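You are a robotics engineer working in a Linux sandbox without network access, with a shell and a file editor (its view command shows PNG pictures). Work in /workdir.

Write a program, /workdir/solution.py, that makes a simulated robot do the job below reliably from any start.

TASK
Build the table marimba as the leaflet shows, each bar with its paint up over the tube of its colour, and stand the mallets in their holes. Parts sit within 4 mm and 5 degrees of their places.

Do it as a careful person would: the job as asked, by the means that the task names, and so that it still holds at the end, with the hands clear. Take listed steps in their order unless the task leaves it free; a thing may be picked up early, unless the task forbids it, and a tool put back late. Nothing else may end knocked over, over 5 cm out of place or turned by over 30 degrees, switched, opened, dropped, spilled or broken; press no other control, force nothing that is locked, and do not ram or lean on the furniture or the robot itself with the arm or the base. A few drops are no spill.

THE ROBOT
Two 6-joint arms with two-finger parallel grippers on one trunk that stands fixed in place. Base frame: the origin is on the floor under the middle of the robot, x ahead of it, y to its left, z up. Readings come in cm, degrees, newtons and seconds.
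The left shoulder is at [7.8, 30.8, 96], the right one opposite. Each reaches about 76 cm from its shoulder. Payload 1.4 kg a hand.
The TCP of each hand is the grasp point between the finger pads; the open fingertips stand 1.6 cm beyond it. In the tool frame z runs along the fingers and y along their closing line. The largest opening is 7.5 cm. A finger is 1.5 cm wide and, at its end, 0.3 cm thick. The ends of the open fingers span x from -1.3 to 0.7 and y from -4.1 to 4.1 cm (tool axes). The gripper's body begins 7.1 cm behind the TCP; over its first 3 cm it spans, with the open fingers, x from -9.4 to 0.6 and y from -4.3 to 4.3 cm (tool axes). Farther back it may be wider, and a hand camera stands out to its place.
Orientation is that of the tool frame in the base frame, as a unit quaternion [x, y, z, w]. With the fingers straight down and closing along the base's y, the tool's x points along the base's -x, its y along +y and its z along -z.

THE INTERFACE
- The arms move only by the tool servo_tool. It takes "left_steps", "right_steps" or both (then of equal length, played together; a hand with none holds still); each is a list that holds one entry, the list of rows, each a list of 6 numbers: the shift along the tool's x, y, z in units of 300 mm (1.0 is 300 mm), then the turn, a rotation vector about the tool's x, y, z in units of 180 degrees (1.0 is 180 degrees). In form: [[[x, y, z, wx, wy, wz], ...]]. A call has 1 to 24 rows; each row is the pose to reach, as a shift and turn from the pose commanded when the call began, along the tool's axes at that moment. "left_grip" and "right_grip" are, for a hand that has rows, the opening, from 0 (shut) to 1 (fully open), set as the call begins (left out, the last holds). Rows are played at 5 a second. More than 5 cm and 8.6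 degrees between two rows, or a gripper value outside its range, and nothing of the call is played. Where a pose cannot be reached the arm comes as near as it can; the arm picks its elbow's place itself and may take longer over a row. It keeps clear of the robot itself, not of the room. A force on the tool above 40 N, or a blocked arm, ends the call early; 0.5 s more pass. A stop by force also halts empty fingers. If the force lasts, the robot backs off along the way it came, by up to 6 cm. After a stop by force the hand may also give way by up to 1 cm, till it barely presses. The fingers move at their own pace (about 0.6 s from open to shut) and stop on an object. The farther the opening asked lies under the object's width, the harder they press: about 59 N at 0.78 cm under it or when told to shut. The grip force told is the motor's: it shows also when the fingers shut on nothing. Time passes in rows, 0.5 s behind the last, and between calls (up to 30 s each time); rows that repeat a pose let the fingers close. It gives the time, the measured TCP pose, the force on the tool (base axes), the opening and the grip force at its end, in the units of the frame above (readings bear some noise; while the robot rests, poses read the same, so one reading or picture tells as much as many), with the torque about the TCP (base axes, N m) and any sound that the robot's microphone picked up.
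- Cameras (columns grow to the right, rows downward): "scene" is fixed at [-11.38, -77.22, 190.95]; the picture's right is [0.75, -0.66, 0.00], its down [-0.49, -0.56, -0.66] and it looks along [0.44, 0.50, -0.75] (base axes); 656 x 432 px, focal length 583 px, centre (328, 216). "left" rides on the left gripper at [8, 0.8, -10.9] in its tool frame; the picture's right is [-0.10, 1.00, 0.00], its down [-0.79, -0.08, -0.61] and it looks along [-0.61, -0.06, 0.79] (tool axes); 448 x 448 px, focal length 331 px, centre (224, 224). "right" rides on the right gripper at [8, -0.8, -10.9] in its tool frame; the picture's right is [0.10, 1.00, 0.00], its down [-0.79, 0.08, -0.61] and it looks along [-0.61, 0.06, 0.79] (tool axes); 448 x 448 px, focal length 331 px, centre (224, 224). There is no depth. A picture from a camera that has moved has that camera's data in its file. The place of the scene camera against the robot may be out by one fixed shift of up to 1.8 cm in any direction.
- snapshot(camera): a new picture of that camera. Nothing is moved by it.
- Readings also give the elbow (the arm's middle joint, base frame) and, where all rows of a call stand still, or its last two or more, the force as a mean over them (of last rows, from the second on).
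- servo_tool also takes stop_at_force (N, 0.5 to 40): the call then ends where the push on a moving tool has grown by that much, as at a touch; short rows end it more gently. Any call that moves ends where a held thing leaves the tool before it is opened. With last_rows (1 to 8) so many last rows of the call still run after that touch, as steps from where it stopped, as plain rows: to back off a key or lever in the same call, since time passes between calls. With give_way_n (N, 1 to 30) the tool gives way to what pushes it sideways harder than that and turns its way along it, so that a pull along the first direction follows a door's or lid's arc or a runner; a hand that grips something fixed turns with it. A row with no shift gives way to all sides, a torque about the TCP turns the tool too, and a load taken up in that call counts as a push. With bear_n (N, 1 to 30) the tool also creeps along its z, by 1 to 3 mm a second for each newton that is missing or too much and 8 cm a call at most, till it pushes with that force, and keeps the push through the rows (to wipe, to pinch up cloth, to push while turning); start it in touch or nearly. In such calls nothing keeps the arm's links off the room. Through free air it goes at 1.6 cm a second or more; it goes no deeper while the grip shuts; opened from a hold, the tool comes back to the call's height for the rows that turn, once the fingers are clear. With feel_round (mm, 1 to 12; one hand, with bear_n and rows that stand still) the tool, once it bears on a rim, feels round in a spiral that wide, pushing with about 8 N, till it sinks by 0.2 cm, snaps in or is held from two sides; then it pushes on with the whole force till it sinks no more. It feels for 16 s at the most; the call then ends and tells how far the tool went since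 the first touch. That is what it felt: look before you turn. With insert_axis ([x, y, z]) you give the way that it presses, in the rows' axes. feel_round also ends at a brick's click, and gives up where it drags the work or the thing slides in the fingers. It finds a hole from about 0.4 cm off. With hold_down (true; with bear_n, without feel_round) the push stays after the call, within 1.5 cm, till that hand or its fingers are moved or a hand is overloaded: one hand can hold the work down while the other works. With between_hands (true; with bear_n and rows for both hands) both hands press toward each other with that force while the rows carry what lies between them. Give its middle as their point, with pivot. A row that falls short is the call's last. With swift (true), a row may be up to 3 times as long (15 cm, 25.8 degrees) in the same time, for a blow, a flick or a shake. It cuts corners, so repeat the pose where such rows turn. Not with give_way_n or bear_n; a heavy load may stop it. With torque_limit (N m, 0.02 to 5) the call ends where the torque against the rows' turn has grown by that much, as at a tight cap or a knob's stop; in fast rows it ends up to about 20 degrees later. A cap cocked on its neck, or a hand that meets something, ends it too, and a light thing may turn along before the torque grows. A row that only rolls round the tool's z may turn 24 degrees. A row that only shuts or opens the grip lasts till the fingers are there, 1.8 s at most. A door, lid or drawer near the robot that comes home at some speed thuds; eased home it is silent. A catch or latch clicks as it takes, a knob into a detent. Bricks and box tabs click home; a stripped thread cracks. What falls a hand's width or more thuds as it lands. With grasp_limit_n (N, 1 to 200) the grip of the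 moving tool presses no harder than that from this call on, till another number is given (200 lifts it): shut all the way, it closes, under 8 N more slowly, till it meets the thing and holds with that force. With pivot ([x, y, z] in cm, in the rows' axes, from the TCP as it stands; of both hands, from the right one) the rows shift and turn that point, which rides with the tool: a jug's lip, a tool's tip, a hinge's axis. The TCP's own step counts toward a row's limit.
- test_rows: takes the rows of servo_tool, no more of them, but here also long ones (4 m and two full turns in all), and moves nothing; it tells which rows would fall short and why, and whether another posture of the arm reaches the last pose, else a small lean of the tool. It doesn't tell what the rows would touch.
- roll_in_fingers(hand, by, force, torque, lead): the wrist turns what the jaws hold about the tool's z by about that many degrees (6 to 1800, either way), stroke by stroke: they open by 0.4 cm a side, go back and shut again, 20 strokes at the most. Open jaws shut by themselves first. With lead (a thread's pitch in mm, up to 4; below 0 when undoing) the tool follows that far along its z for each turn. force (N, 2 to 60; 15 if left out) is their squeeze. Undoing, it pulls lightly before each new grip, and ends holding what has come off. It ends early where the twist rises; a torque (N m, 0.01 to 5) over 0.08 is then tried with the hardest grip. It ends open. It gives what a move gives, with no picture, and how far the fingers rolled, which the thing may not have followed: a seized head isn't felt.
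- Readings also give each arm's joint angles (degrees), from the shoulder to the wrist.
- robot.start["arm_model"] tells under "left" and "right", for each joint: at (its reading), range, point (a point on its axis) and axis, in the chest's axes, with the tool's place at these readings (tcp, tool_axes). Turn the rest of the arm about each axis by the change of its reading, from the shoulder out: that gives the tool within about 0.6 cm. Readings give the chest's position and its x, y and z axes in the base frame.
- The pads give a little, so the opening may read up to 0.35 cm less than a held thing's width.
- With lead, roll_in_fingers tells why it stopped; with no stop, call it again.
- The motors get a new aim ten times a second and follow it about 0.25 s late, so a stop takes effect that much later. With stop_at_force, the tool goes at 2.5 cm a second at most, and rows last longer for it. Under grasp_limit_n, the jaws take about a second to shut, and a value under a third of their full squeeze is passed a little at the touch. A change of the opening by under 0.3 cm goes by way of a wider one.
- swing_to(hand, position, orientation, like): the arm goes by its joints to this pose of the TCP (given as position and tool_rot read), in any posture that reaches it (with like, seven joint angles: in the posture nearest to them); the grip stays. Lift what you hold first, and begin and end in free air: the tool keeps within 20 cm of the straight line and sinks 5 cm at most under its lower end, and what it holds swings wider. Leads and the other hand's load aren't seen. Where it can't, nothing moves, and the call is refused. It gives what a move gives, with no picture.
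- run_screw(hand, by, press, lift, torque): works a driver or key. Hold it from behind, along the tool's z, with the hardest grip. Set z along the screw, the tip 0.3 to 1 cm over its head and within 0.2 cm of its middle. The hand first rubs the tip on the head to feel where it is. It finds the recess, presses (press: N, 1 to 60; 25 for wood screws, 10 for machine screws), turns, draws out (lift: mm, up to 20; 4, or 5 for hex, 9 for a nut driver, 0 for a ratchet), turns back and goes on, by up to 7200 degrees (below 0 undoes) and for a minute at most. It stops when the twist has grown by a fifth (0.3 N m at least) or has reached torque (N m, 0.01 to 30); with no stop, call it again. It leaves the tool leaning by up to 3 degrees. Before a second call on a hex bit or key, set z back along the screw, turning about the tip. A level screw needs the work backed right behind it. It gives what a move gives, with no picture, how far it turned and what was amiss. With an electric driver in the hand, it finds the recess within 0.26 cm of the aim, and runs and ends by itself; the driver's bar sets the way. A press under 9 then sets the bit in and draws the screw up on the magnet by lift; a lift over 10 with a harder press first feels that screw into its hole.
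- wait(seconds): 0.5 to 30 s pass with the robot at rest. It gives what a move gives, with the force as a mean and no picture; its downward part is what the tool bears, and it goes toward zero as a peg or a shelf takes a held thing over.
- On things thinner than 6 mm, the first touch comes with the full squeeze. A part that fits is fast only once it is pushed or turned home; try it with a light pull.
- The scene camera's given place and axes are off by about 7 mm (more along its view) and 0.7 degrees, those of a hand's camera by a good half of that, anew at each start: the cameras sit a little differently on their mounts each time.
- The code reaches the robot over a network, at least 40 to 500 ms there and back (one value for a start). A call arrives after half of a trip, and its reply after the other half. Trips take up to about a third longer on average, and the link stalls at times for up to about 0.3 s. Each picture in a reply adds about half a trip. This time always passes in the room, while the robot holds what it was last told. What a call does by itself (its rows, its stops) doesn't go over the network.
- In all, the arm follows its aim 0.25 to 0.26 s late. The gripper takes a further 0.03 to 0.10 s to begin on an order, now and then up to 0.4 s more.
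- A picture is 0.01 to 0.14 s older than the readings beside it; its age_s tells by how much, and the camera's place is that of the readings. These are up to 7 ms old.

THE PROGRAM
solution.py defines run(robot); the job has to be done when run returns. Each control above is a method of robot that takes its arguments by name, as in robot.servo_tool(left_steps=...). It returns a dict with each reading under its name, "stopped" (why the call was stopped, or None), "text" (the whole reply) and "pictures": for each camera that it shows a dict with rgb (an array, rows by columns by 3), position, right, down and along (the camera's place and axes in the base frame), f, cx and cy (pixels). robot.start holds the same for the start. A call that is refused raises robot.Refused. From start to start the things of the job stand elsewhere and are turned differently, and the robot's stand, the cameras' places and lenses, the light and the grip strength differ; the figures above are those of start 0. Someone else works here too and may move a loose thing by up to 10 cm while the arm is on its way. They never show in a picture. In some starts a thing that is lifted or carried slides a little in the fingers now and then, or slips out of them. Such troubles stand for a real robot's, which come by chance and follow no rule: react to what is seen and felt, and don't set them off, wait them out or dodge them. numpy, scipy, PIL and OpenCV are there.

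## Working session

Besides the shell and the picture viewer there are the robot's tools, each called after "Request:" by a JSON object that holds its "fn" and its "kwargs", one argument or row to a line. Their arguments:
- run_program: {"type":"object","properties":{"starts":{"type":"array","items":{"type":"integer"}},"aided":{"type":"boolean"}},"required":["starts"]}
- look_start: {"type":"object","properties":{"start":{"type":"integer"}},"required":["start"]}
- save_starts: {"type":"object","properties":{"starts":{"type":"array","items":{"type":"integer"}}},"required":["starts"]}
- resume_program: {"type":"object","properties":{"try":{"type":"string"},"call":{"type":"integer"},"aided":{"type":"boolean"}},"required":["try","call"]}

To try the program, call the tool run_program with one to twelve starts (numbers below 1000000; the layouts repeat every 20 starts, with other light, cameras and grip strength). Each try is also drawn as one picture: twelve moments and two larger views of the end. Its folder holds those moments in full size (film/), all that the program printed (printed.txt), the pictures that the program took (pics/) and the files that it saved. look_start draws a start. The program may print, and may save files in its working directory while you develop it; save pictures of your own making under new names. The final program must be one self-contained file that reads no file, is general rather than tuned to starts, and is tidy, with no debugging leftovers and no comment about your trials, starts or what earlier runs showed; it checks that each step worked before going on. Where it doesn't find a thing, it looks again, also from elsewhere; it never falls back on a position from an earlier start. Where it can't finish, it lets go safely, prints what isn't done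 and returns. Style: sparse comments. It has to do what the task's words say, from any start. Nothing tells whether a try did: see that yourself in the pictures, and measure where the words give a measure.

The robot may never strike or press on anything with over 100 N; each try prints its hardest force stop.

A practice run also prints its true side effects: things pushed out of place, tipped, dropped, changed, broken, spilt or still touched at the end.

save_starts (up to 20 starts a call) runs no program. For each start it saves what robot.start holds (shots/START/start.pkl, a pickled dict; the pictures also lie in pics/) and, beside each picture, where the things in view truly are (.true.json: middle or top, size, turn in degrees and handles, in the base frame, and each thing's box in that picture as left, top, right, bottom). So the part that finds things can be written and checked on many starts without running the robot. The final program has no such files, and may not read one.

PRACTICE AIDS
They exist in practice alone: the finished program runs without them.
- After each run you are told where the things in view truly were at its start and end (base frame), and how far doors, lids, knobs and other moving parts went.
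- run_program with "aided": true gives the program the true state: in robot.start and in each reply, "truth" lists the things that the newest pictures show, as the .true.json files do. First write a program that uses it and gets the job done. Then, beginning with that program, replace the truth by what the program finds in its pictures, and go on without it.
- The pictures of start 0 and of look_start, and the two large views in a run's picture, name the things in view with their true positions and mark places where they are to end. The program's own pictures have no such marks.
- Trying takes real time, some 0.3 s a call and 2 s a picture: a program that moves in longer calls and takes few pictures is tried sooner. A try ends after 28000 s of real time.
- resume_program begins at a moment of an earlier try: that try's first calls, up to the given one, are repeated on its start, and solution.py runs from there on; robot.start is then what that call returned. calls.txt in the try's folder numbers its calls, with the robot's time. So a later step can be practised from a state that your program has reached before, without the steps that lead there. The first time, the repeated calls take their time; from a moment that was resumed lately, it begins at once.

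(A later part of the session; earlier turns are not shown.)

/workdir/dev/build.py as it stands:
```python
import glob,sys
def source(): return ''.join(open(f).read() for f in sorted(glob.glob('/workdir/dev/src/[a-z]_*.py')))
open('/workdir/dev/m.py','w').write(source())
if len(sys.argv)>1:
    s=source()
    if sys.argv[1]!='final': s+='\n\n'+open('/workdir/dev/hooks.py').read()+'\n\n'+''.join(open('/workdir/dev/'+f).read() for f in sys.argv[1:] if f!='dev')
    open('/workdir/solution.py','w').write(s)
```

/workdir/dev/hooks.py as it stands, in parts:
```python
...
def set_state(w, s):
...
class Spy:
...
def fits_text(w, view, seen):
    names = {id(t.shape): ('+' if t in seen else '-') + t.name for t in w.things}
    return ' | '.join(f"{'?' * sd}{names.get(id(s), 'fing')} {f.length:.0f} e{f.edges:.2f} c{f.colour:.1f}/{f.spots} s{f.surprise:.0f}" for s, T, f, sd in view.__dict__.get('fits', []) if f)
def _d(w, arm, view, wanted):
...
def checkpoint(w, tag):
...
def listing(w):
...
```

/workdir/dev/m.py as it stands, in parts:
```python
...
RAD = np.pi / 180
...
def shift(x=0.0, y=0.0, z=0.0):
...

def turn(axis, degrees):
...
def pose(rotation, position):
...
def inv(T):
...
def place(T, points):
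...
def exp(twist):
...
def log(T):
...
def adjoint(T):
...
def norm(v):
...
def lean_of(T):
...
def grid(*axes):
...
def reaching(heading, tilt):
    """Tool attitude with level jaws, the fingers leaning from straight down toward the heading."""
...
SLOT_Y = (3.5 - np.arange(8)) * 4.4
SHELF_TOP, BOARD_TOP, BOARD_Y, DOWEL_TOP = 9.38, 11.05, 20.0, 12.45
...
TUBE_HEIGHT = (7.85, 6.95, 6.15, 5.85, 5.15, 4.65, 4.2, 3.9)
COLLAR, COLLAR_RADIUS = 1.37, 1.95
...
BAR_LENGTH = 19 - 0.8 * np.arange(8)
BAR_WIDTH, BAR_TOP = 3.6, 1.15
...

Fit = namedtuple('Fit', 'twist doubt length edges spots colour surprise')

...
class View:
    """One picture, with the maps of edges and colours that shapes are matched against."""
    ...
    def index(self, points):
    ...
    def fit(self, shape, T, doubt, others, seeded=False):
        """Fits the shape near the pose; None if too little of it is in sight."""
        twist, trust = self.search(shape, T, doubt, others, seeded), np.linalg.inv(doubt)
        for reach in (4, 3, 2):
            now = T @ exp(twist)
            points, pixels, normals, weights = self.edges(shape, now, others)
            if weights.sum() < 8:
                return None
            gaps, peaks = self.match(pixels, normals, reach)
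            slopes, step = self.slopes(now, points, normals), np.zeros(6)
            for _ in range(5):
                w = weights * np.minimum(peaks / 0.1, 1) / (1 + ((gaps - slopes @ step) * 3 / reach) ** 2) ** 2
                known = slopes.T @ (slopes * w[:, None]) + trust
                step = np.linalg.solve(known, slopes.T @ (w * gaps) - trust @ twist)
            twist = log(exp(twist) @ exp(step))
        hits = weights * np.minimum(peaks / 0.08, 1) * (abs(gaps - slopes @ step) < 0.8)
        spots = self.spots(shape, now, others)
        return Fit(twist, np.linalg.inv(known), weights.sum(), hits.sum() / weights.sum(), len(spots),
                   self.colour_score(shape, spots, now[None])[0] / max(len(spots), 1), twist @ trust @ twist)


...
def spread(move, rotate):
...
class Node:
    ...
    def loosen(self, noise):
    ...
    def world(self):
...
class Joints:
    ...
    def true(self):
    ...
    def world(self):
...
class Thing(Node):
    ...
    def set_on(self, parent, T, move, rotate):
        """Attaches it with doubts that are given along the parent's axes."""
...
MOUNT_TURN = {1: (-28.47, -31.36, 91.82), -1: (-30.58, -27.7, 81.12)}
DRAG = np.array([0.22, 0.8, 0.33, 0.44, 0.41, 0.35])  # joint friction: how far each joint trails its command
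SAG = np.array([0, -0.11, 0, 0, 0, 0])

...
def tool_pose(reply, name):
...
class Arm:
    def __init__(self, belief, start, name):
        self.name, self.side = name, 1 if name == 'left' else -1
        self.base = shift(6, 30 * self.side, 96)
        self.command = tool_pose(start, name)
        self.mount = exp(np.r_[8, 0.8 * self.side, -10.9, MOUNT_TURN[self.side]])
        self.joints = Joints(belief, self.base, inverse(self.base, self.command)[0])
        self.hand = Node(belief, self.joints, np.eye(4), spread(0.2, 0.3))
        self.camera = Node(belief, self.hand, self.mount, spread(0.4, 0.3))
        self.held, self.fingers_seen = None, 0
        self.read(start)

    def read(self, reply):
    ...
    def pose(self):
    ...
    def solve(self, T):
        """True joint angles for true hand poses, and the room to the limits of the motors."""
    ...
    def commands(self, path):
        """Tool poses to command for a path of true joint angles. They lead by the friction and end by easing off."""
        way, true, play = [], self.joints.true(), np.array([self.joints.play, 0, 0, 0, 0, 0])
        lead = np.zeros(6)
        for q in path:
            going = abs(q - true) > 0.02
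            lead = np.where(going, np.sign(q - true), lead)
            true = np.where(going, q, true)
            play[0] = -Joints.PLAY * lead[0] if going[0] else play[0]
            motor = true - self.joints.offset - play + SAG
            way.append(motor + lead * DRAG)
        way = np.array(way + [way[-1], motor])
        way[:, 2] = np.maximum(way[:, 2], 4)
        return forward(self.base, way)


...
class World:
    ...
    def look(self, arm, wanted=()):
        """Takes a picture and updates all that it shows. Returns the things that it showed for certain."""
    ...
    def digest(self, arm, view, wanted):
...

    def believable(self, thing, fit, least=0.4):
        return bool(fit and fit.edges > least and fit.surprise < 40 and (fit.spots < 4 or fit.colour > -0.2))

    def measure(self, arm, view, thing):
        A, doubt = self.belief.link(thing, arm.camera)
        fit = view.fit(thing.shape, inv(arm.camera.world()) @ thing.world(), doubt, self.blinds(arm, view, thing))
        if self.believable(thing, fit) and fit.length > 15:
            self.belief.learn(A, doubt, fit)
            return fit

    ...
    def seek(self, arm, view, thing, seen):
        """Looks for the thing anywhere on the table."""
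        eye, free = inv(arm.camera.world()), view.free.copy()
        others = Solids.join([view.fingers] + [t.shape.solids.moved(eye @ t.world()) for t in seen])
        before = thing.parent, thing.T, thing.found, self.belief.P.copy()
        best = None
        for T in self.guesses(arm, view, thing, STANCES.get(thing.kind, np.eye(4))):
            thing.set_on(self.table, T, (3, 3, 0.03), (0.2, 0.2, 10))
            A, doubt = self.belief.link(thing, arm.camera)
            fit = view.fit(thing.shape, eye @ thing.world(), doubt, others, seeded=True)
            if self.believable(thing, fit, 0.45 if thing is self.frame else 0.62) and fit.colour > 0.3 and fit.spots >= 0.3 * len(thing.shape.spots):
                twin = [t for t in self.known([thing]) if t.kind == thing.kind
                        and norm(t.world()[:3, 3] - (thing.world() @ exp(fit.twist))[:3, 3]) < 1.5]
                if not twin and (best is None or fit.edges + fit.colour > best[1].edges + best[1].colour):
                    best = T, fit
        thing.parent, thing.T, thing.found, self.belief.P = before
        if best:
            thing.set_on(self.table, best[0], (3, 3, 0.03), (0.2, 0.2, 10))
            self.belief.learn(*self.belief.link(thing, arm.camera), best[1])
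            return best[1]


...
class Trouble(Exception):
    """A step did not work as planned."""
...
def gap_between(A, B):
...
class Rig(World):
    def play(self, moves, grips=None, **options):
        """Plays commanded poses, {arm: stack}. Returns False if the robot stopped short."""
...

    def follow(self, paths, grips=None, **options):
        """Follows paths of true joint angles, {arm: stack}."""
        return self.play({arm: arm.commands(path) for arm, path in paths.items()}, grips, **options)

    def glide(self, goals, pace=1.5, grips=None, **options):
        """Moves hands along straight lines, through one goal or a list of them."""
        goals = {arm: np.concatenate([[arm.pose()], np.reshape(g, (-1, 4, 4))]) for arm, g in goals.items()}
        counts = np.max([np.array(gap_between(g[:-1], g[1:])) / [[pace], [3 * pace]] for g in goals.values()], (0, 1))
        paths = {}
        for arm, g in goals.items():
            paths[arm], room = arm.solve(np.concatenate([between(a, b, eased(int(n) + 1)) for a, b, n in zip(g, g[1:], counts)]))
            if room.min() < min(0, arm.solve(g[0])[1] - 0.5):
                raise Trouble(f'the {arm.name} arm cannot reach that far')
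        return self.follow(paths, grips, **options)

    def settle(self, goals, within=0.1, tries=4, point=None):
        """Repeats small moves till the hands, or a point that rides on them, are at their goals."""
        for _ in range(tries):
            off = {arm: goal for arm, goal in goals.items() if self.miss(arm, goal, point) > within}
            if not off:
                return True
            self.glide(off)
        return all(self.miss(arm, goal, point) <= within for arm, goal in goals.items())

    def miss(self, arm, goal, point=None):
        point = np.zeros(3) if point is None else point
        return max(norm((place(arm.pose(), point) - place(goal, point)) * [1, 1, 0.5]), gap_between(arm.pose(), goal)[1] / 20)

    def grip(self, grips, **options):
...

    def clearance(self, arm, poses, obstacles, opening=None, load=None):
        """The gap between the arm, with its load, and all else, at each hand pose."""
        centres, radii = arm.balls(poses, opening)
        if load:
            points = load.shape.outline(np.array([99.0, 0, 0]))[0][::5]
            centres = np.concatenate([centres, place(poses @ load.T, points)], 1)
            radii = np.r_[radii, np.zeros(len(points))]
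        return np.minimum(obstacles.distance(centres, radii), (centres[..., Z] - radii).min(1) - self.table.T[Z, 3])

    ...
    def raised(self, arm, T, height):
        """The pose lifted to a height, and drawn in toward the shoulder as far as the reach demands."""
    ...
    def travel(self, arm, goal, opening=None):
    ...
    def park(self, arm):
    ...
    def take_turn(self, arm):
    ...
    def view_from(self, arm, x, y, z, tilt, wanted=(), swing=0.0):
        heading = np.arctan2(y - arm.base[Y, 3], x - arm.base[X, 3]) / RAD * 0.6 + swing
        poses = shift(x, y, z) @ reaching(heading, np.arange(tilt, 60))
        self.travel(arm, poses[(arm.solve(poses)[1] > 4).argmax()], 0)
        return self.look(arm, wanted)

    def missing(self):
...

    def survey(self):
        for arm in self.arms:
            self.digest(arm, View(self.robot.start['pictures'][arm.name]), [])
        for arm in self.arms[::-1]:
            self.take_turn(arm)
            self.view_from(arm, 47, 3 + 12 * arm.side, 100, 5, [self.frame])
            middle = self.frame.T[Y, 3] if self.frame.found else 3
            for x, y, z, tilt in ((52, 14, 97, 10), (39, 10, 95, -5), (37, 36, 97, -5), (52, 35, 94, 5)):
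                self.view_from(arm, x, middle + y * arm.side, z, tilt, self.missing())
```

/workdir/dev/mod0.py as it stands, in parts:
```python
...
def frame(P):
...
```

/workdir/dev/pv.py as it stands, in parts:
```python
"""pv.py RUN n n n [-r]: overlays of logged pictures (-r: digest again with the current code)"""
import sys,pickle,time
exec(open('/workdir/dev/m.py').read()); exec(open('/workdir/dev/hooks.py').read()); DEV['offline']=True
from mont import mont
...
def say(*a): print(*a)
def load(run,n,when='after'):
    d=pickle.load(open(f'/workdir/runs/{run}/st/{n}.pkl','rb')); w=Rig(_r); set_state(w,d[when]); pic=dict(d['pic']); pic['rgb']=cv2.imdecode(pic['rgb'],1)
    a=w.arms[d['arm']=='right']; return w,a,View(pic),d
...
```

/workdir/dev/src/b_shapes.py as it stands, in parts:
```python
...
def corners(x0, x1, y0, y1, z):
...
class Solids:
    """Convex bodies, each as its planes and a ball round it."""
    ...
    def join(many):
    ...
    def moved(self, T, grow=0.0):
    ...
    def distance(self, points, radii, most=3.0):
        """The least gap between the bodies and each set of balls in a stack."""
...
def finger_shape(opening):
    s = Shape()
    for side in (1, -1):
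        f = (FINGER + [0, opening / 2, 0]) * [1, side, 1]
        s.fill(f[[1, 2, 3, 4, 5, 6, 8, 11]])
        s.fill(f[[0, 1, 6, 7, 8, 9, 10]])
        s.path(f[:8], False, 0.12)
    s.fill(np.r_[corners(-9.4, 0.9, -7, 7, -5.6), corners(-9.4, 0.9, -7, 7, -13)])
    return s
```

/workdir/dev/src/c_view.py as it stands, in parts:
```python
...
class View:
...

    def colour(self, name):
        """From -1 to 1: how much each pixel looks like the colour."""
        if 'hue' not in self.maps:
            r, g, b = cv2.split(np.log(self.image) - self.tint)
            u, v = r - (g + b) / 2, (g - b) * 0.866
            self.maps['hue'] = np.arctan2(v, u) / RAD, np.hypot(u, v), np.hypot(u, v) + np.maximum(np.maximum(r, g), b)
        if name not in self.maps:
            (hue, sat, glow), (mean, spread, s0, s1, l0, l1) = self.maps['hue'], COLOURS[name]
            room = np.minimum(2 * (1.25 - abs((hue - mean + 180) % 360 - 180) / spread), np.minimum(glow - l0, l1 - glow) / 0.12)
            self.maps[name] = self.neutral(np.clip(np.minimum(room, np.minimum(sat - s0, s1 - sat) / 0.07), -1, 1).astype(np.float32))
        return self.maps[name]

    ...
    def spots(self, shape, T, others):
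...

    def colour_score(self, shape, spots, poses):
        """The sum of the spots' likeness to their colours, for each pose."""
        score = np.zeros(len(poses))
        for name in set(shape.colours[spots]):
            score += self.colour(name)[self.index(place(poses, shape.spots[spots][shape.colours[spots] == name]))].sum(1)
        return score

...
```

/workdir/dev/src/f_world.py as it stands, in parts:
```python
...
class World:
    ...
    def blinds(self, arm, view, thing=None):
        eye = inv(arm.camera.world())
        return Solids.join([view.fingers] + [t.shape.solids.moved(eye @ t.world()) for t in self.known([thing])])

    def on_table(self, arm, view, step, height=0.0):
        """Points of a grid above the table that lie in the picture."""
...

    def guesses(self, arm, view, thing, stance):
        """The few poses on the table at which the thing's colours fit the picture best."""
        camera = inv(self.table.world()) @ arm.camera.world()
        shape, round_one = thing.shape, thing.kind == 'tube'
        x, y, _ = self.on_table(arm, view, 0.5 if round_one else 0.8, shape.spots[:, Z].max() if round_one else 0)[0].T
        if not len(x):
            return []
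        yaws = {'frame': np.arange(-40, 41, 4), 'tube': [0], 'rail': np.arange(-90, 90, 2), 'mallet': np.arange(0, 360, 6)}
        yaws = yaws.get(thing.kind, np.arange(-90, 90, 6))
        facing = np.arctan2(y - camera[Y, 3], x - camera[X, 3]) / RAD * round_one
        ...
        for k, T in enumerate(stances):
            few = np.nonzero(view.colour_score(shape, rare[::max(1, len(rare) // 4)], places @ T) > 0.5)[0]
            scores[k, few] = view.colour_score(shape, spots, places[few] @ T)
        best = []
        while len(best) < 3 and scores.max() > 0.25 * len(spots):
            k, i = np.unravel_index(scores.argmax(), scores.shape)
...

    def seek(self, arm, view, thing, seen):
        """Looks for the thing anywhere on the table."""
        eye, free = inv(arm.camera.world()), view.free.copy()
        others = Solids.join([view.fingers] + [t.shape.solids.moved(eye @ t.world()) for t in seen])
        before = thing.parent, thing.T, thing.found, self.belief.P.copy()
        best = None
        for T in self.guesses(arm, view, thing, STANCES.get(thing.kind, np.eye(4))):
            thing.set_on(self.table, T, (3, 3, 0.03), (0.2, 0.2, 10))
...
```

View /workdir/tmp/a.png

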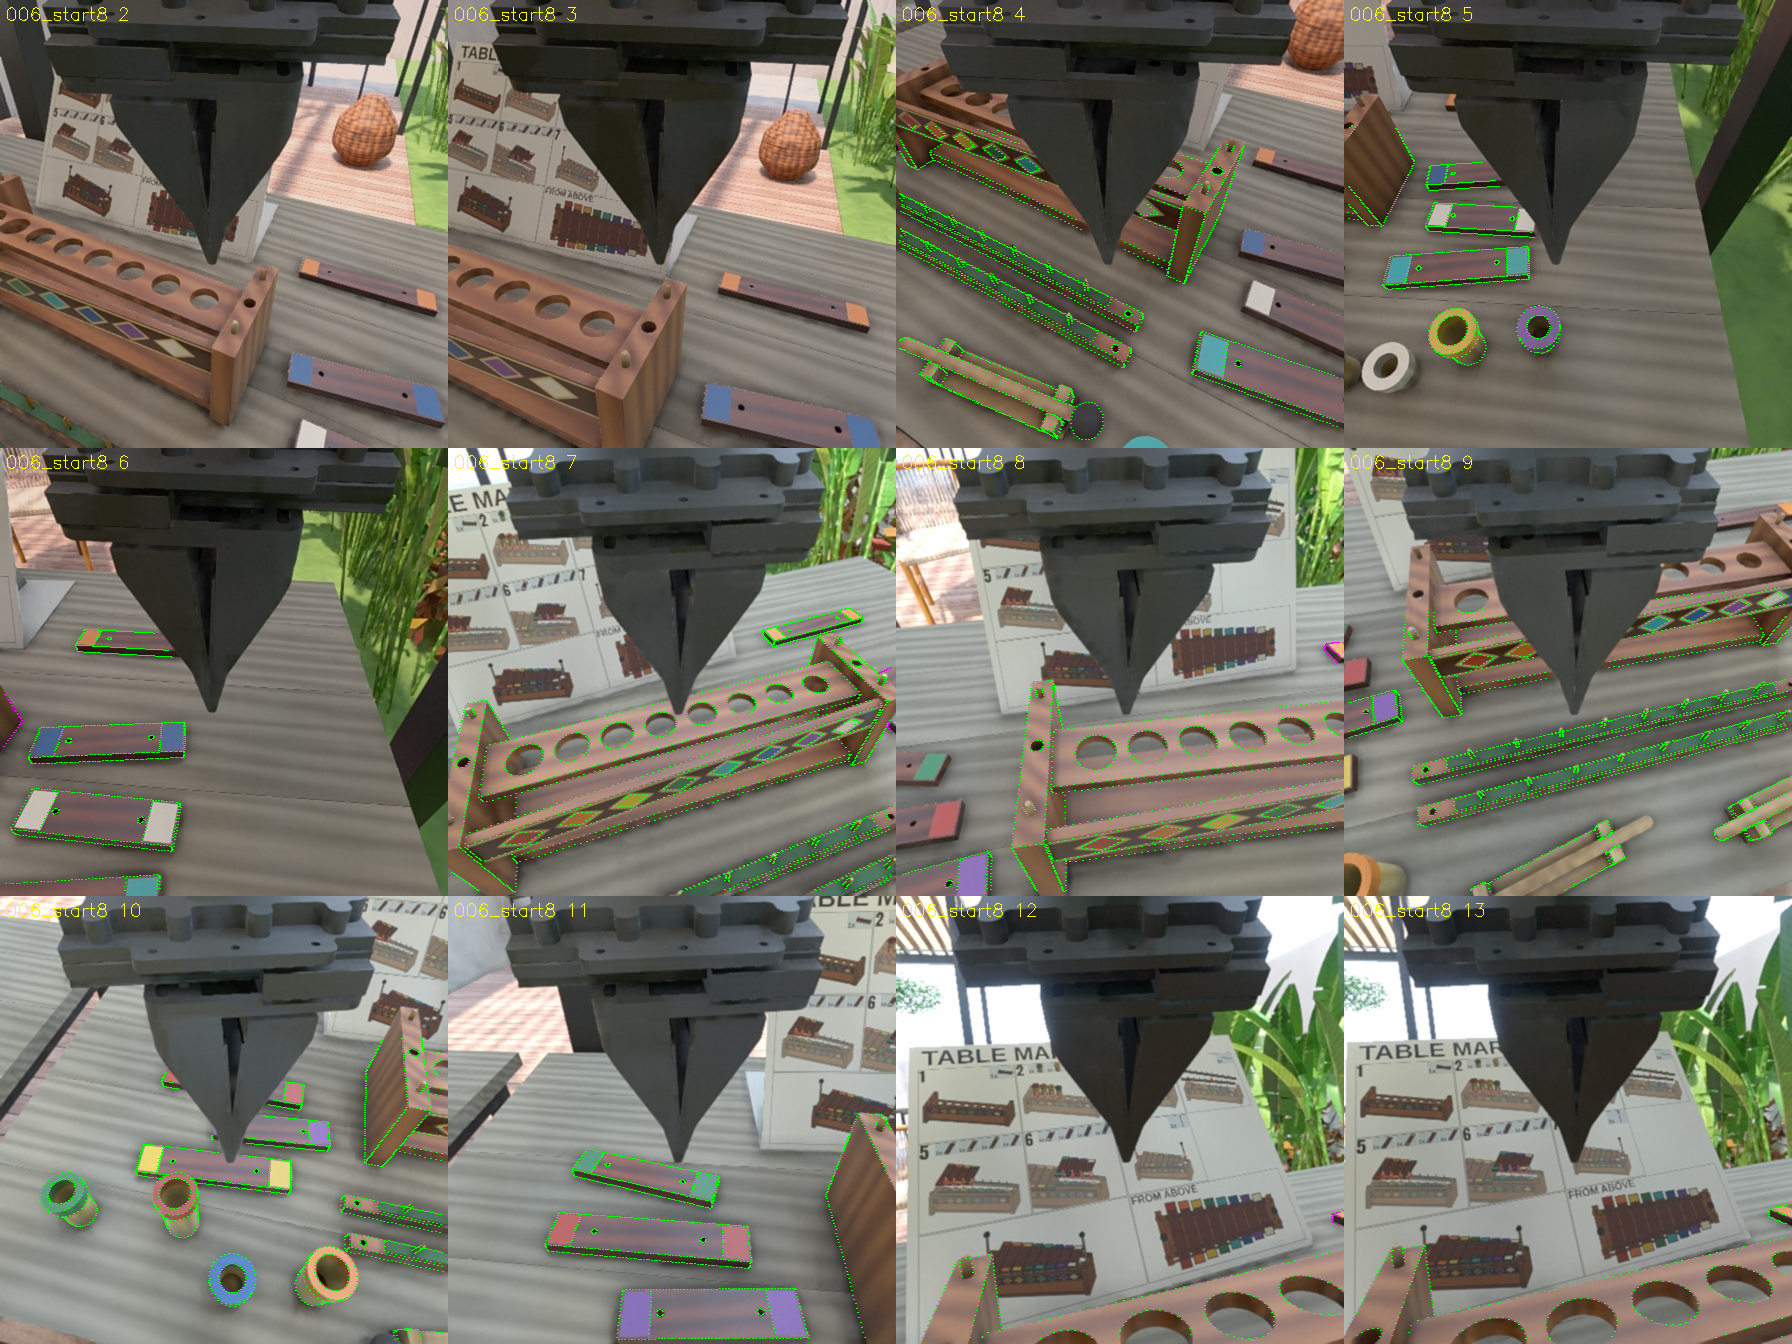

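```bash
cd /workdir/dev; python - <<'E'
import re
def sub(f,a,b,n=1):
    s=open('src/'+f).read(); assert a in s,(f,a); open('src/'+f,'w').write(s.replace(a,b,n))
sub('c_view.py','''    def colour(self, name):
        """From -1 to 1: how much each pixel looks like the colour."""
''','''    def colour(self, name, grow=0):
        """From -1 to 1: how much each pixel, or the best one near it, looks like the colour."""
        if grow:
            if (name, grow) not in self.maps:
                self.maps[name, grow] = cv2.dilate(cv2.erode(self.colour(name), np.ones((2, 2))), np.ones((2 * grow + 2,) * 2))
            return self.maps[name, grow]
''')
sub('c_view.py','def colour_score(self, shape, spots, poses):','def colour_score(self, shape, spots, poses, grow=0):')
sub('c_view.py','score += self.colour(name)[','score += self.colour(name, grow)[')
sub('f_world.py','''    def guesses(self, arm, view, thing, stance):''','''    def guesses(self, arm, view, thing, stance, seen):''')
sub('f_world.py','''        x, y, _ = self.on_table(arm, view, 0.5 if round_one else 0.8, shape.spots[:, Z].max() if round_one else 0)[0].T
        if not len(x):
            return []
''','''        points = self.on_table(arm, view, 0.5 if round_one else 0.8, shape.spots[:, Z].max() if round_one else 0)[0]
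        points = points[norm(points - camera[:3, 3]) < (70 if thing is self.frame else 55)]
        if not len(points):
            return []
        taken = Solids.join([t.shape.fences.moved(inv(self.table.world()) @ t.world()) for t in seen if t.kind == thing.kind])
        x, y, _ = points[taken.distance((points * [1, 1, 0] + stance[:3, 3] + [0, 0, 0.3])[:, None], 0) > 1].T
        grow = 7 if thing is self.frame else 1
''')
sub('f_world.py','''places @ T) > 0.5)[0]
            scores[k, few] = view.colour_score(shape, spots, places[few] @ T)''','''places @ T, grow) > 0.5)[0]
            scores[k, few] = view.colour_score(shape, spots, places[few] @ T, grow) + 0.3 * view.colour_score(shape, spots, places[few] @ T).clip(0)''')
sub('f_world.py',"while len(best) < 3 and scores.max() > 0.25 * len(spots):","while len(best) < 3 and scores.max(initial=0) > 0.3 * len(spots):")
sub('f_world.py',"STANCES.get(thing.kind, np.eye(4))):","STANCES.get(thing.kind, np.eye(4)), seen):")
sub('f_world.py',"        eye, free = inv(arm.camera.world()), view.free.copy()\n","        eye = inv(arm.camera.world())\n")
sub('b_shapes.py',"corners(-9.4, 0.9, -7, 7, -5.6), corners(-9.4, 0.9, -7, 7, -13)","corners(-9.4, 0.9, -4.6, 4.6, -5.6), corners(-9.4, 0.9, -4.6, 4.6, -13)")
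E
python build.py; python pv.py 006_start8 2 3 5 9 006_start0 2 3 4 5 006_start13 2 4 006_start14 2 4 -s -r | cut -c1-900
```

```text
2 0.2s ?+frame 792 e0.94 c0.8/30 s1
3 1.2s ?-white tube 39 e0.31 c0.3/21 s0 | ?-white tube 49 e0.20 c0.2/22 s0 | ?-white tube 47 e0.40 c0.2/22 s0 | ?+orange bar 143 e0.89 c0.5/16 s2 | ?-blue bar 145 e0.83 c0.3/13 s1 | ?-rest 157 e0.27 c0.1/8 s2 | ?-rest 194 e0.14 c0.4/8 s0 | ?-rest 112 e0.41 c0.7/4 s0 | ?-rest 157 e0.29 c0.1/8 s2 | ?-rest 196 e0.18 c0.4/8 s0 | ?-rest 112 e0.40 c0.7/4 s0
5 0.8s +frame 75 e0.91 c1.0/2 s3 | +teal bar 153 e0.78 c1.0/16 s1 | ?+yellow tube 92 e0.92 c1.0/22 s1 | ?+purple tube 74 e0.95 c0.6/19 s0 | ?-white tube 82 e0.93 c0.3/20 s0 | ?-white tube 22 e0.47 c0.4/7 s0 | ?+blue bar 62 e0.87 c1.0/8 s0 | ?+blue bar 62 e0.88 c1.0/8 s4 | ?+blue bar 62 e0.88 c1.0/8 s6 | ?+white bar 99 e0.80 c1.0/14 s0 | ?+white bar 89 e0.22 c0.3/14 s0 | ?-mallet 23 e0.35 c-0.2/19 s0 | ?-mallet 12 e0.33 c1.0/12 s0 | ?-mallet 15 e0.24 c0.8/11 s0 | ?-rest 29 e0.49 c-1.0/1 s0
9 0.7s +frame 570 e0.85 c0.8/34 s4 | +rail 487 e0.71 c1.0/21 s1 | +rail 504 e0.69 c1.0/25 s1 | +mallet 42 e0.92 c0.9/9 s0 | +rest 107 e0.50 c1.0/4 s4 | +purple bar 67 e0.88 c1.0/6 s0 | -orange bar 9 e0.75 c0.0/2 s0 | ?-white tube 12 e0.49 c1.0/3 s0 | ?-red bar 59 e0.14 c0.5/4 s1 | ?-mallet 91 e0.16 c0.1/27 s0 | ?-mallet 109 e0.23 c0.2/35 s0 | ?-mallet 74 e0.19 c0.2/24 s0 | ?+rest 122 e0.75 c1.0/5 s0 | ?+rest 90 e0.59 c1.0/4 s0
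2 0.3s ?+frame 1097 e0.86 c0.7/48 s2 | ?+frame 1097 e0.86 c0.7/48 s4
3 1.4s ?+frame 1077 e0.92 c0.5/39 s2 | ?-white tube 50 e0.28 c0.4/22 s0 | ?-white tube 50 e0.26 c0.3/22 s0 | ?-white tube 46 e0.21 c0.4/22 s0 | ?-white bar 38 e0.69 c0.0/0 s0 | ?-white bar 37 e0.53 c0.0/0 s0 | ?-mallet 46 e0.34 c0.4/22 s1 | ?-mallet 45 e0.30 c0.2/22 s2 | ?-mallet 41 e0.30 c0.5/21 s0 | ?-mallet 46 e0.36 c0.4/22 s1 | ?-mallet 41 e0.29 c0.5/20 s0 | ?-mallet 42 e0.30 c0.4/22 s0
4 1.8s ?+frame 349 e0.87 c0.5/17 s1 | ?+frame 347 e0.87 c0.5/17 s3 | ?+frame 356 e0.63 c0.5/18 s3 | ?+rail 511 e0.67 c0.8/28 s1 | ?+rail 473 e0.82 c0.7/27 s1 | ?+rail 473 e0.83 c0.7/27 s2 | ?+rail 511 e0.66 c0.8/28 s1 | ?-orange bar 73 e0.31 c-0.0/7 s1 | ?+mallet 55 e0.90 c0.8/13 s0 | ?+mallet 44 e0.95 c0.8/12 s1 | ?+mallet 65 e0.96 c0.7/15 s2 | ?-mallet 46 e0.39 c0.2/10 s0 | ?-mallet 39 e0.46 c0.2/10 s0 | ?+rest 139 e0.75 c0.8/7 s1 | ?+rest 120 e0.55 c0.4/5 s0 | ?+rest 139 e0.76 c0.8/7 s0 | ?+rest 122 e0.55 c0.4/5 s0 | ?+rest 161 e0.70 c0.7/7 s0 | ?+rest 199 e0.44 c0.1/8 s0
5 1.3s +rest 116 e0.63 c0.5/5 s8 | +rail 219 e0.80 c1.0/13 s4 | ?+frame 341 e0.82 c0.7/21 s4 | ?+frame 341 e0.82 c0.7/21 s5 | ?+yellow tube 87 e0.97 c0.5/22 s0 | ?+teal tube 81 e0.89 c0.6/22 s0 | ?+purple tube 77 e0.93 c0.4/19 s0 | ?+white tube 68 e0.93 c1.0/18 s0 | ?+teal bar 105 e0.78 c0.5/13 s0 | ?+mallet 60 e0.85 c0.7/25 s1 | ?+mallet 13 e0.53 c-0.2/15 s0 | ?-mallet 60 e0.86 c0.7/25 s2 | ?-mallet 13 e0.54 c-0.2/15 s0
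2 0.4s ?+frame 1082 e0.79 c0.6/43 s2 | ?+frame 1083 e0.79 c0.6/43 s3 | ?+frame 1082 e0.78 c0.6/43 s4
4 1.6s +frame 332 e0.76 c0.6/28 s2 | +blue bar 31 e0.78 c1.0/3 s0 | ?+rail 504 e0.55 c1.0/23 s0 | ?+rail 477 e0.72 c0.9/27 s1 | ?+rail 504 e0.55 c1.0/23 s1 | ?-rail 504 e0.55 c1.0/23 s0 | ?-rail 504 e0.56 c1.0/23 s1 | ?-rail 30 e0.41 c-0.1/7 s0 | ?-white bar 102 e0.39 c0.4/8 s1 | ?+mallet 117 e0.90 c0.7/26 s0 | ?+mallet 27 e0.33 c0.3/19 s0 | ?+mallet 23 e0.31 c0.4/16 s0 | ?-mallet 27 e0.30 c0.3/19 s0 | ?-mallet 23 e0.29 c0.4/16 s0 | ?+rest 159 e0.64 c1.0/7 s0 | ?+rest 190 e0.38 c0.5/8 s0
2 0.4s ?+frame 1007 e0.79 c0.8/48 s0 | ?+frame 1008 e0.79 c0.8/48 s1 | ?+frame 649 e0.25 c-0.1/24 s0
4 1.6s +frame 217 e0.80 c0.4/10 s1 | +blue bar 48 e0.86 c1.0/6 s0 | +orange bar 26 e0.86 c1.0/3 s0 | ?+teal tube 97 e0.94 c0.7/22 s0 | ?-white tube 29 e0.21 c0.2/11 s0 | ?+rail 407 e0.80 c0.9/26 s1 | ?+rail 465 e0.53 c1.0/21 s1 | ?+rail 407 e0.80 c0.9/26 s2 | ?-rail 465 e0.55 c1.0/21 s1 | ?-white bar 101 e0.16 c0.2/8 s1 | ?-white bar 83 e0.41 c0.1/6 s0 | ?+mallet 117 e0.94 c0.9/33 s0 | ?-mallet 108 e0.38 c0.5/31 s0 | ?-rest 185 e0.56 c1.0/8 s0 | ?-rest 185 e0.39 c0.5/8 s1 | ?-rest 185 e0.54 c1.0/8 s0 | ?-rest 186 e0.40 c0.5/8 s1
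```

View /workdir/tmp/a.png

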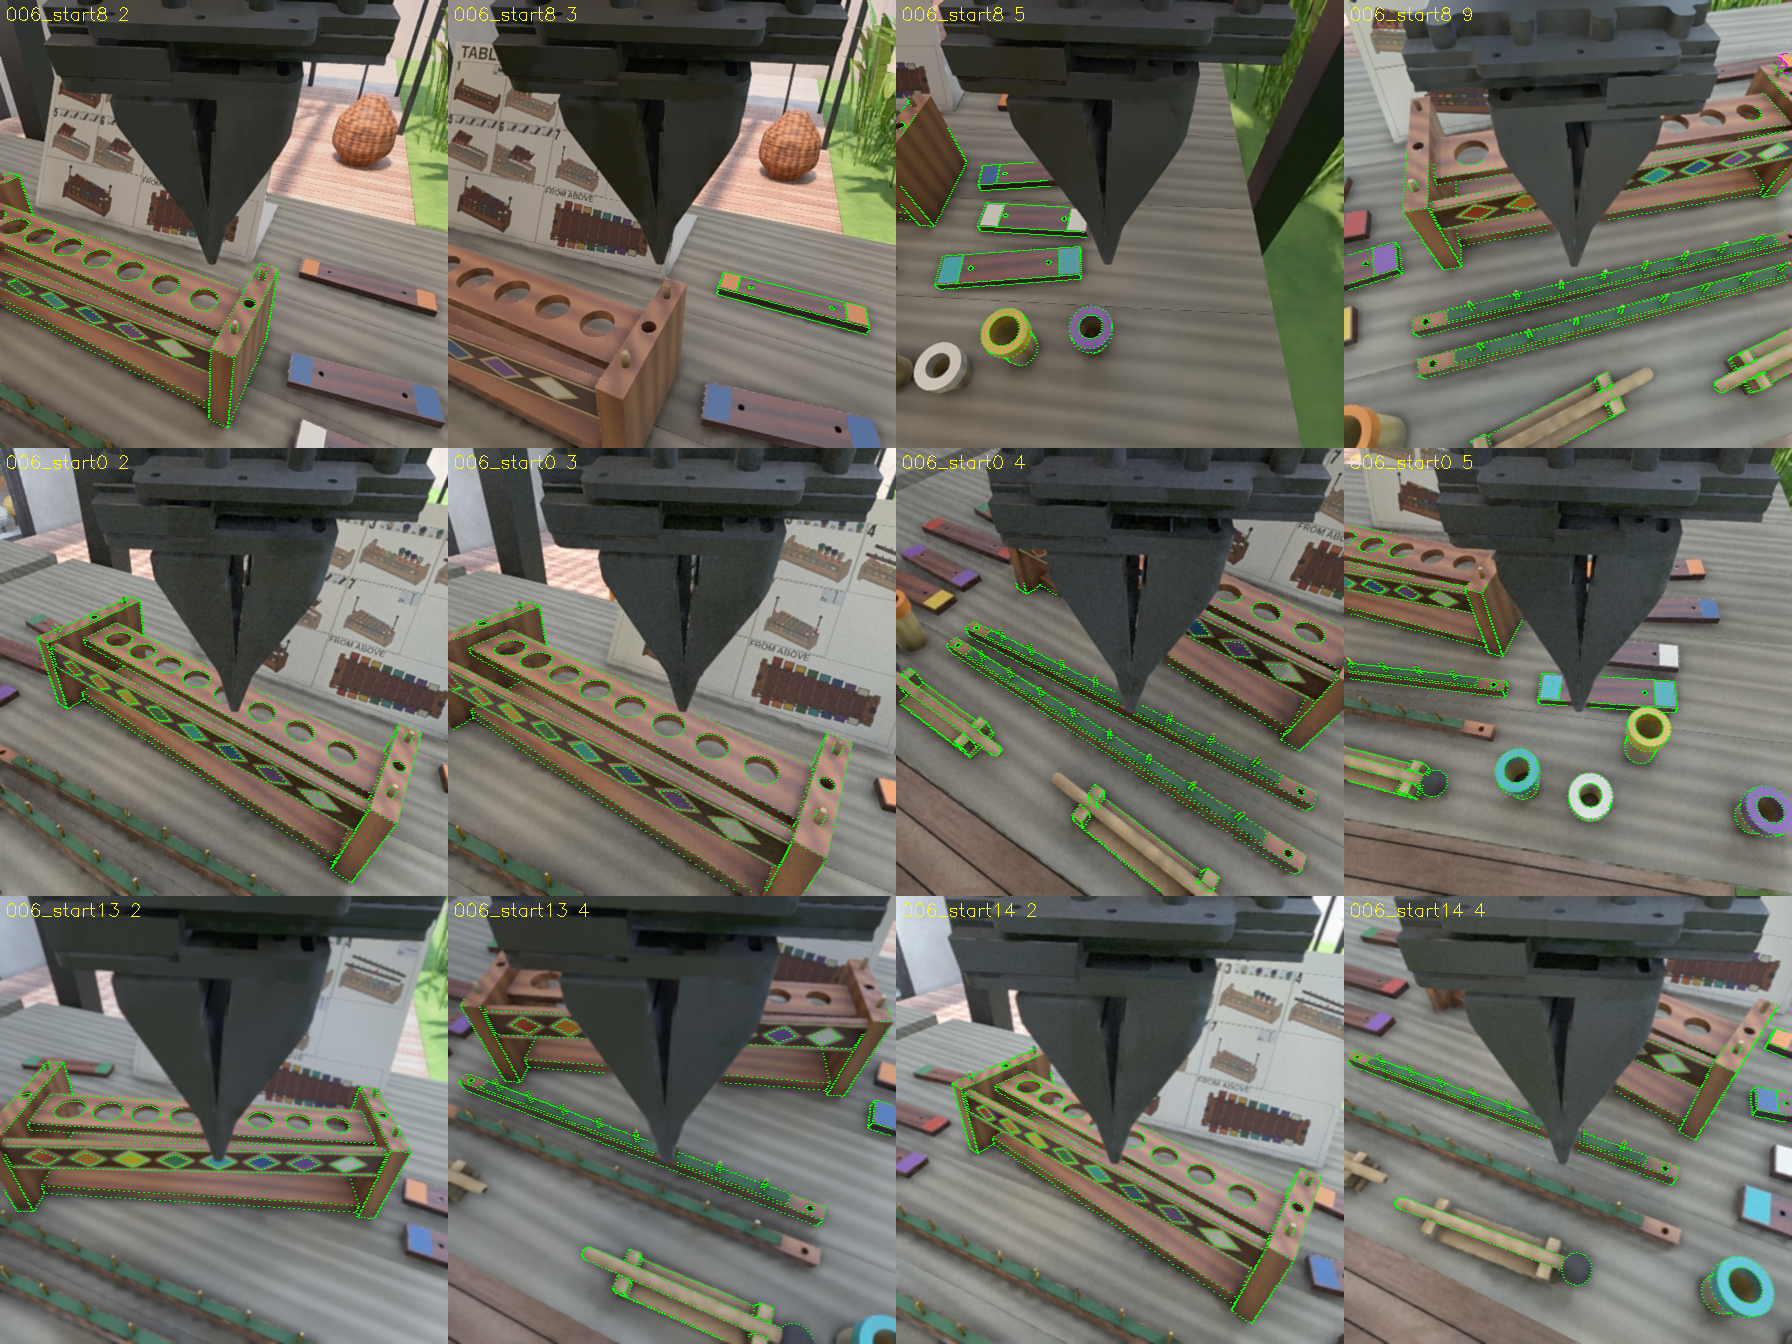

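```bash
cd /workdir/dev; cat > ed.py <<'E'
def sub(f,a,b,n=1):
    import glob
    f=glob.glob(f'/workdir/dev/src/{f}*')[0] if len(f)==1 else '/workdir/dev/'+f
    s=open(f).read(); assert a in s,(f,a); open(f,'w').write(s.replace(a,b,n))
def cut(f,a,b,new):
    """replaces from a up to (not including) b"""
    import glob
    f=glob.glob(f'/workdir/dev/src/{f}*')[0] if len(f)==1 else '/workdir/dev/'+f
    s=open(f).read(); i=s.index(a); j=s.index(b,i+1) if b else len(s); open(f,'w').write(s[:i]+new+s[j:])
E
python - <<'E'
from ed import *
sub('c',"'twist doubt length edges spots colour surprise'","'twist doubt length edges spots colour paint surprise'")
cut('c',"        spots = self.spots(shape, now, others)\n        return Fit",None,'''        spots = self.spots(shape, now, others)
        likeness = [self.colour_score(shape, s, now[None])[0] / max(len(s), 2) for s in (spots, spots[shape.colours[spots] == shape.colours[:1]])]
        return Fit(twist, np.linalg.inv(known), weights.sum(), hits.sum() / weights.sum(), len(spots), *likeness, twist @ trust @ twist)
''')
cut('f',"    def believable(","    def measure(",'''    def believable(self, fit):
        return bool(fit and fit.length > 15 and fit.edges > 0.33 + 1.2 / fit.length ** 0.5 and fit.surprise < 40
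                    and (fit.spots < 4 or fit.colour > -0.3))

    def convincing(self, thing, fit):
        return (self.believable(fit) and fit.length > 45 and fit.spots >= 0.3 * len(thing.shape.spots) and fit.colour > 0
                and fit.paint > 0 and fit.edges + 0.2 * fit.colour > 0.55 + 2.2 / fit.length ** 0.5)

''')
sub('f',"if self.believable(thing, fit) and fit.length > 15:","if self.believable(fit):")
sub('f',"if self.believable(thing, fit, 0.45 if thing is self.frame else 0.62) and fit.colour > 0.3 and fit.spots >= 0.3 * len(thing.shape.spots):","if self.convincing(thing, fit):")
sub('f',"thing.set_on(self.table, T, (3, 3, 0.03), (0.2, 0.2, 10))","thing.set_on(self.table, T, (3, 3, 0.03), (0.2, 0.2, 0 if thing.kind == 'tube' else 10))")
sub('f',"thing.set_on(self.table, best[0], (3, 3, 0.03), (0.2, 0.2, 10))","thing.set_on(self.table, best[0], (3, 3, 0.03), (0.2, 0.2, 0 if thing.kind == 'tube' else 10))")
sub('hooks.py',"c{f.colour:.1f}/{f.spots}","c{f.colour:.1f}/{f.paint:.1f}/{f.spots}")
sub('hooks.py',"in view.__dict__.get('fits', []) if f)","in view.__dict__.get('fits', []) if f and (not sd or f.edges > .5))")
sub('e',"DRAG = np.array([0.22, 0.8, 0.33, 0.44, 0.41, 0.35])","DRAG = np.array([0.27, 0.9, 0.45, 0.45, 0.36, 0.3])")
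sub('e',"SAG = np.array([0, -0.11, 0, 0, 0, 0])","SAG = np.array([0, -0.11, -0.15, 0, 0, 0])")
sub('e',"self.held, self.fingers_seen = None, 0","self.held, self.fingers_seen, self.trim = None, 0, np.zeros(6)")
sub('e',"- play + SAG","- play + SAG + self.trim")
cut('g',"    def follow(","    def glide(",'''    def follow(self, paths, grips=None, **options):
        """Follows paths of true joint angles, {arm: stack}."""
        for arm, path in paths.items():
            arm.trim = arm.trim * np.exp(-abs(path[-1] - arm.joints.true()).max() / 8)
        return self.play({arm: arm.commands(path) for arm, path in paths.items()}, grips, **options)

''')
cut('g',"    def settle(","    def miss(",'''    def settle(self, goals, within=0.1, tries=4, point=None):
        """Repeats small moves in free air till the hands, or a point that rides on them, are at their goals."""
        for _ in range(tries):
            off = {arm: goal for arm, goal in goals.items() if self.miss(arm, goal, point) > within}
            if not off:
                return True
            self.glide(off)
            for arm, goal in off.items():
                arm.trim = arm.trim + np.clip(0.5 * (arm.solve(goal)[0] - arm.joints.true()), -0.3, 0.3)
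        return all(self.miss(arm, goal, point) <= within for arm, goal in goals.items())

''')
sub('g',"""    def clearance(self, arm, poses, obstacles, opening=None, load=None):""","""    def clearance(self, arm, poses, obstacles, opening=None, load=None, ground=1):""")
sub('g',"(centres[..., Z] - radii).min(1) - self.table.T[Z, 3])","ground * ((centres[..., Z] - radii).min(1) - self.table.T[Z, 3]))")
cut('g',"    def survey(",None,'''    def viewpoints(self):
        """Arms and hand places (x, y, z, tilt) that together show the table, the most telling ones first."""
        x0, y0 = self.frame.T[:2, 3] if self.frame.found else (62, 3)
        rounds = (((-10, 14, 97, 10), (-24, 10, 95, -5), (-26, 36, 97, -5), (-10, 35, 94, 5)),
                  ((-31, 20, 94, -12), (-30, 46, 94, -12), (-18, 50, 96, 0), (-18, 25, 97, 0), (-4, 28, 95, 20), (-18, 0, 99, 0)),
                  ((-12, 48, 100, 15), (-33, 33, 101, -15), (-32, 4, 98, -15), (-8, 5, 100, 25), (-22, 56, 102, 0)))
        return [[(arm, x0 + x, y0 + y * arm.side, z, tilt) for arm in self.arms[::-1] for x, y, z, tilt in views] for views in rounds]

    def survey(self):
        for arm in self.arms:
            self.digest(arm, View(self.robot.start['pictures'][arm.name]), [])
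        self.view_from(self.arms[1], 47, -9, 100, 5, [self.frame])
        first, *later = self.viewpoints()
        for view in first:
            self.view_from(*view, self.missing())
        for view in later[0][::-1] + later[1]:
            if self.missing():
                self.view_from(*view, self.missing())
''')
sub('g',"        heading = np.arctan2(y - arm.base[Y, 3]","        self.take_turn(arm)\n        heading = np.arctan2(y - arm.base[Y, 3]")
E
cat > src/h_hands.py <<'E'


# ---------------------------------------------------------------- taking and putting

Plan = namedtuple('Plan', 'score arm hold goal')
WIDTHS = {'tube': 2 * COLLAR_RADIUS, 'bar': BAR_WIDTH, 'mallet': 1.0, 'rail': 0.3}
OPENINGS = {'tube': 5.6, 'bar': 5.2, 'mallet': 2.8, 'rail': 2.0}


def likenesses(thing):
    """The turns that leave the thing looking the same."""
    return turn(Z, np.arange(0, 360, 180 if thing.kind in ('bar', 'rail') else 10))


def tip_drop(tilt):
    """How far the lowest point of the fingers lies under the TCP."""
    return 1.6 * np.cos(tilt * RAD) + 0.55 * abs(np.sin(tilt * RAD))


def holds(thing):
    """Hand poses in the thing's frame, and what speaks against each."""
    if thing.kind == 'tube':
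        tilt = np.arange(0, 63, 4.0)
        return shift(z=TUBE_HEIGHT[thing.number] - COLLAR / 2 + 0.1) @ reaching(0, tilt) @ shift(z=-0.9), abs(tilt - 25) / 100
    if thing.kind == 'bar':
        tilt, back = grid(np.arange(0, 51, 5.0), np.arange(0, BAR_LENGTH[thing.number] / 2 - 2, 1.25))
        return shift(-back, 0, 0.2 + tip_drop(tilt)) @ reaching(0, tilt) @ shift(z=0), abs(tilt - 25) / 100 + back / 25


class Hands(Rig):
    def ease(self, arm, poses, obstacles=None, opening=None):
        """From 0 to 1: how well the arm can work at each pose; below 0 where it cannot."""
        flat = poses.reshape(-1, 4, 4)
        score = np.minimum(np.minimum(arm.solve(flat)[1], arm.solve(shift(z=2.5) @ flat)[1] + 1) / 12 - 0.1, 1)
        i = np.nonzero(score > 0)[0]
        if obstacles is not None and len(i):
            gaps = np.min([self.clearance(arm, shift(z=up) @ flat[i], obstacles, opening, ground=5) for up in (0, 1.5)], 0)
            score[i] = np.minimum(score[i], gaps / 0.8 - 0.1)
        return score.reshape(poses.shape[:-2])

    def plan(self, thing, start, goal, arms, slack=0.0):
        """The best way to take the thing at one pose and to let go of it at another, or None."""
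        grips, costs = holds(thing)
        alike, obstacles, best = likenesses(thing), self.obstacles([thing]), None
        for arm in arms:
            there = self.ease(arm, (shift(z=slack) @ goal @ alike)[:, None] @ grips, obstacles, WIDTHS[thing.kind] + 0.4)
            usable = np.nonzero(there.max(0) > 0)[0]
            if not len(usable):
                continue
            there = there[:, usable]
            here = self.ease(arm, (start @ alike)[:, None] @ grips[usable], obstacles, OPENINGS[thing.kind])
            here, there = (e - np.where(e > 0, abs(arm.solve((T @ alike)[:, None] @ grips[usable])[0][..., 4:]).sum(-1) / 1500 * e, 0)
                           for e, T in ((here, start), (there, goal)))
            least = np.minimum(here.max(0), there.max(0))
            scores = np.where(least > 0, 1 + least + 0.2 * (here.max(0) + there.max(0)) - costs[usable], -9)
            k = scores.argmax()
            if least[k] > 0 and (best is None or scores[k] > best.score):
                taken, put = alike[here[:, k].argmax()], alike[there[:, k].argmax()]
                best = Plan(scores[k], arm, taken @ grips[usable[k]], goal @ put @ inv(taken))
        return best

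    def hover(self, arm, T, height):
        """The pose raised by the height, or by as much of it as the arm can reach."""
        poses = shift(z=np.linspace(height, 0, 9)) @ T
        return poses[(arm.solve(poses)[1] > 1).argmax()]

    def watch(self, arm, thing):
        """Looks, and makes sure that the thing is about where it was."""
        before = thing.world()
        if thing not in self.look(arm, [] if arm.held else [thing]):
            raise Trouble(f'the {thing.name} is not in sight')
        if gap_between(before, thing.world())[0] > 1.5:
            raise Trouble(f'the {thing.name} has moved')

    def take(self, arm, thing, hold):
        opening = OPENINGS[thing.kind]
        self.take_turn(arm)
        self.travel(arm, self.hover(arm, thing.world() @ hold, 5), opening)
        thing.loosen(adjoint(inv(shift(*-thing.T[:3, 3]) @ thing.T)) @ spread((0.3, 0.3, 0), (0, 0, 0)) @ adjoint(inv(shift(*-thing.T[:3, 3]) @ thing.T)).T)
        self.watch(arm, thing)
        self.glide({arm: shift(z=2) @ thing.world() @ hold})
        self.watch(arm, thing)
        self.settle({arm: shift(z=1.5) @ thing.world() @ hold}, 0.3)
        self.glide({arm: shift(z=0.3) @ thing.world() @ hold}, 1)
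        self.look(arm)
        self.settle({arm: thing.world() @ hold}, 0.1)
        self.grip({arm: 0})
        if abs(arm.opening - WIDTHS[thing.kind] + 0.15) > 0.35:
            raise Trouble(f'the {thing.name} is not between the fingers')
        T = inv(arm.pose()) @ thing.world()
        thing.set_on(arm.hand, shift(y=-place(T, hold[:3, 3])[Y]) @ T, 0.2, 2.5)
        arm.held = thing
        self.glide({arm: self.hover(arm, arm.pose(), 2.5)}, 1)
        self.watch(arm, thing)
E
cat > x3.py <<'E'
def carry_to(w, arm, thing, seat, up):
    return w.frame.world() @ shift(z=up) @ seat @ inv(thing.T)
def off(w, thing, seat):
    return log(inv(shift(*seat[:3,3])) @ inv(w.frame.world()) @ thing.world() @ inv(shift(*-seat[:3,3]) @ seat))
def tube(w, t):
    k = t.number; seat = shift(0, SLOT_Y[k], SHELF_TOP + COLLAR - TUBE_HEIGHT[k]); entry = TUBE_HEIGHT[k] - COLLAR
    t0 = _tm.process_time()
    p = w.plan(t, t.world(), w.frame.world() @ seat, w.arms, 1.8)
    if not p: say('NO PLAN', t.name); return
    arm = p.arm; seat = inv(w.frame.world()) @ p.goal
    say('PLAN', t.name, arm.name, p.score, 'tilt', 180 - lean_of(p.hold), 'pick q', arm.solve(t.world() @ p.hold), 'put q', arm.solve(p.goal @ p.hold), _tm.process_time() - t0)
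    w.take(arm, t, p.hold); say('HELD', log(t.T @ p.hold))
    w.travel(arm, w.hover(arm, carry_to(w, arm, t, seat, entry), 1.8)); t.loosen(spread(.05, .5)); w.frame.loosen(spread((.05,.05,0),(0,0,.1)))
    w.watch(arm, t); say('HELD', log(t.T @ p.hold), 'off', off(w, t, seat))
    foot = t.T[:3, 3]
    w.glide({arm: carry_to(w, arm, t, seat, entry + .6)}); w.watch(arm, t); say('off', off(w, t, seat))
    for i in range(3):
        ok = w.settle({arm: carry_to(w, arm, t, seat, entry + .4)}, .06, 4, t.T[:3, 3]); o = off(w, t, seat); w.watch(arm, t); say('settled', ok, o, 'seen', off(w, t, seat))
        if norm(off(w, t, seat)[:2]) < .07: break
    w.glide({arm: carry_to(w, arm, t, seat, entry - .7)}, .5); o = off(w, t, seat); say('DOWN', t.name, o, 'depth', entry - o[2], 'F', arm.force)
    w.look(arm); o = off(w, t, seat); say('seen', o)
    if entry - o[2] < .3:
        ax = arm.command[:3, :3].T @ [0, 0, -1]
        r = w.robot.servo_tool(**{arm.name + '_steps': [[[0] * 6] * 2]}, bear_n=10, feel_round=4, insert_axis=ax.tolist()); arm.read(r); arm.command = tool_pose(r, arm.name)
        w.frame.loosen(spread((.1,.1,0),(0,0,.3))); t.loosen(spread(.1, 2)); w.look(arm); o = off(w, t, seat); say('FELT', o, 'depth', entry - o[2])
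    if o[2] > 1.9: w.glide({arm: carry_to(w, arm, t, seat, 1.75)}, 1); say('deep', off(w, t, seat), arm.force)
    w.grip({arm: 5.2}); arm.held = None; t.set_on(w.frame, seat, (.05, .05, .3), (1, 1, 0)); t.seat = seat; w.frame.loosen(spread((.1,.1,0),(0,0,.3)))
    w.glide({arm: w.raised(arm, arm.pose() @ shift(z=-2), arm.pose()[2, 3] + 3)}); seen = w.look(arm); say('RESULT', t.name, t in seen, off(w, t, seat))
def run(robot):
    w = Hands(Spy(robot))
    try:
        w.survey(); listing(w); checkpoint(w, 'survey')
        print('missing', [t.name for t in w.missing()])
        for k in (0, 1, 3, 2, 7, 5, 6, 4):
            if w.tubes[k].found: tube(w, w.tubes[k])
        for a in w.arms: w.park(a)
    except Exception:
        say(_tb.format_exc()); print(_tb.format_exc()[-300:])
E
python build.py x3.py; cat > t_p.py <<'E'
from pv import *
for run in ('006_start0','006_start8','006_start13','006_start14'):
    w=Hands(_r); set_state(w,pickle.load(open(glob.glob(f'/workdir/runs/{run}/ck/*.pkl')[0],'rb')))
    for t in w.tubes:
        if not t.found: continue
        k=t.number; t0=time.time(); p=w.plan(t,t.world(),w.frame.world()@shift(0, SLOT_Y[k], SHELF_TOP + COLLAR - TUBE_HEIGHT[k]),w.arms,1.8)
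        print(run,t.name,p and (p.arm.name,round(p.score,2),round(180-lean_of(p.hold)),p.arm.solve(t.world()@p.hold)[0].round(),p.arm.solve(p.goal@p.hold)[0].round()),round(time.time()-t0,2))
E
sed -i 's/^import sys,pickle,time/import sys,pickle,time,glob/; s/w=Rig(_r)/w=Hands(_r)/' pv.py; python t_p.py
```

```text
Traceback (most recent call last):
  File "/workdir/dev/t_p.py", line 3, in <module>
    w=Hands(_r); set_state(w,pickle.load(open(glob.glob(f'/workdir/runs/{run}/ck/*.pkl')[0],'rb')))
            ^^
NameError: name '_r' is not defined
```

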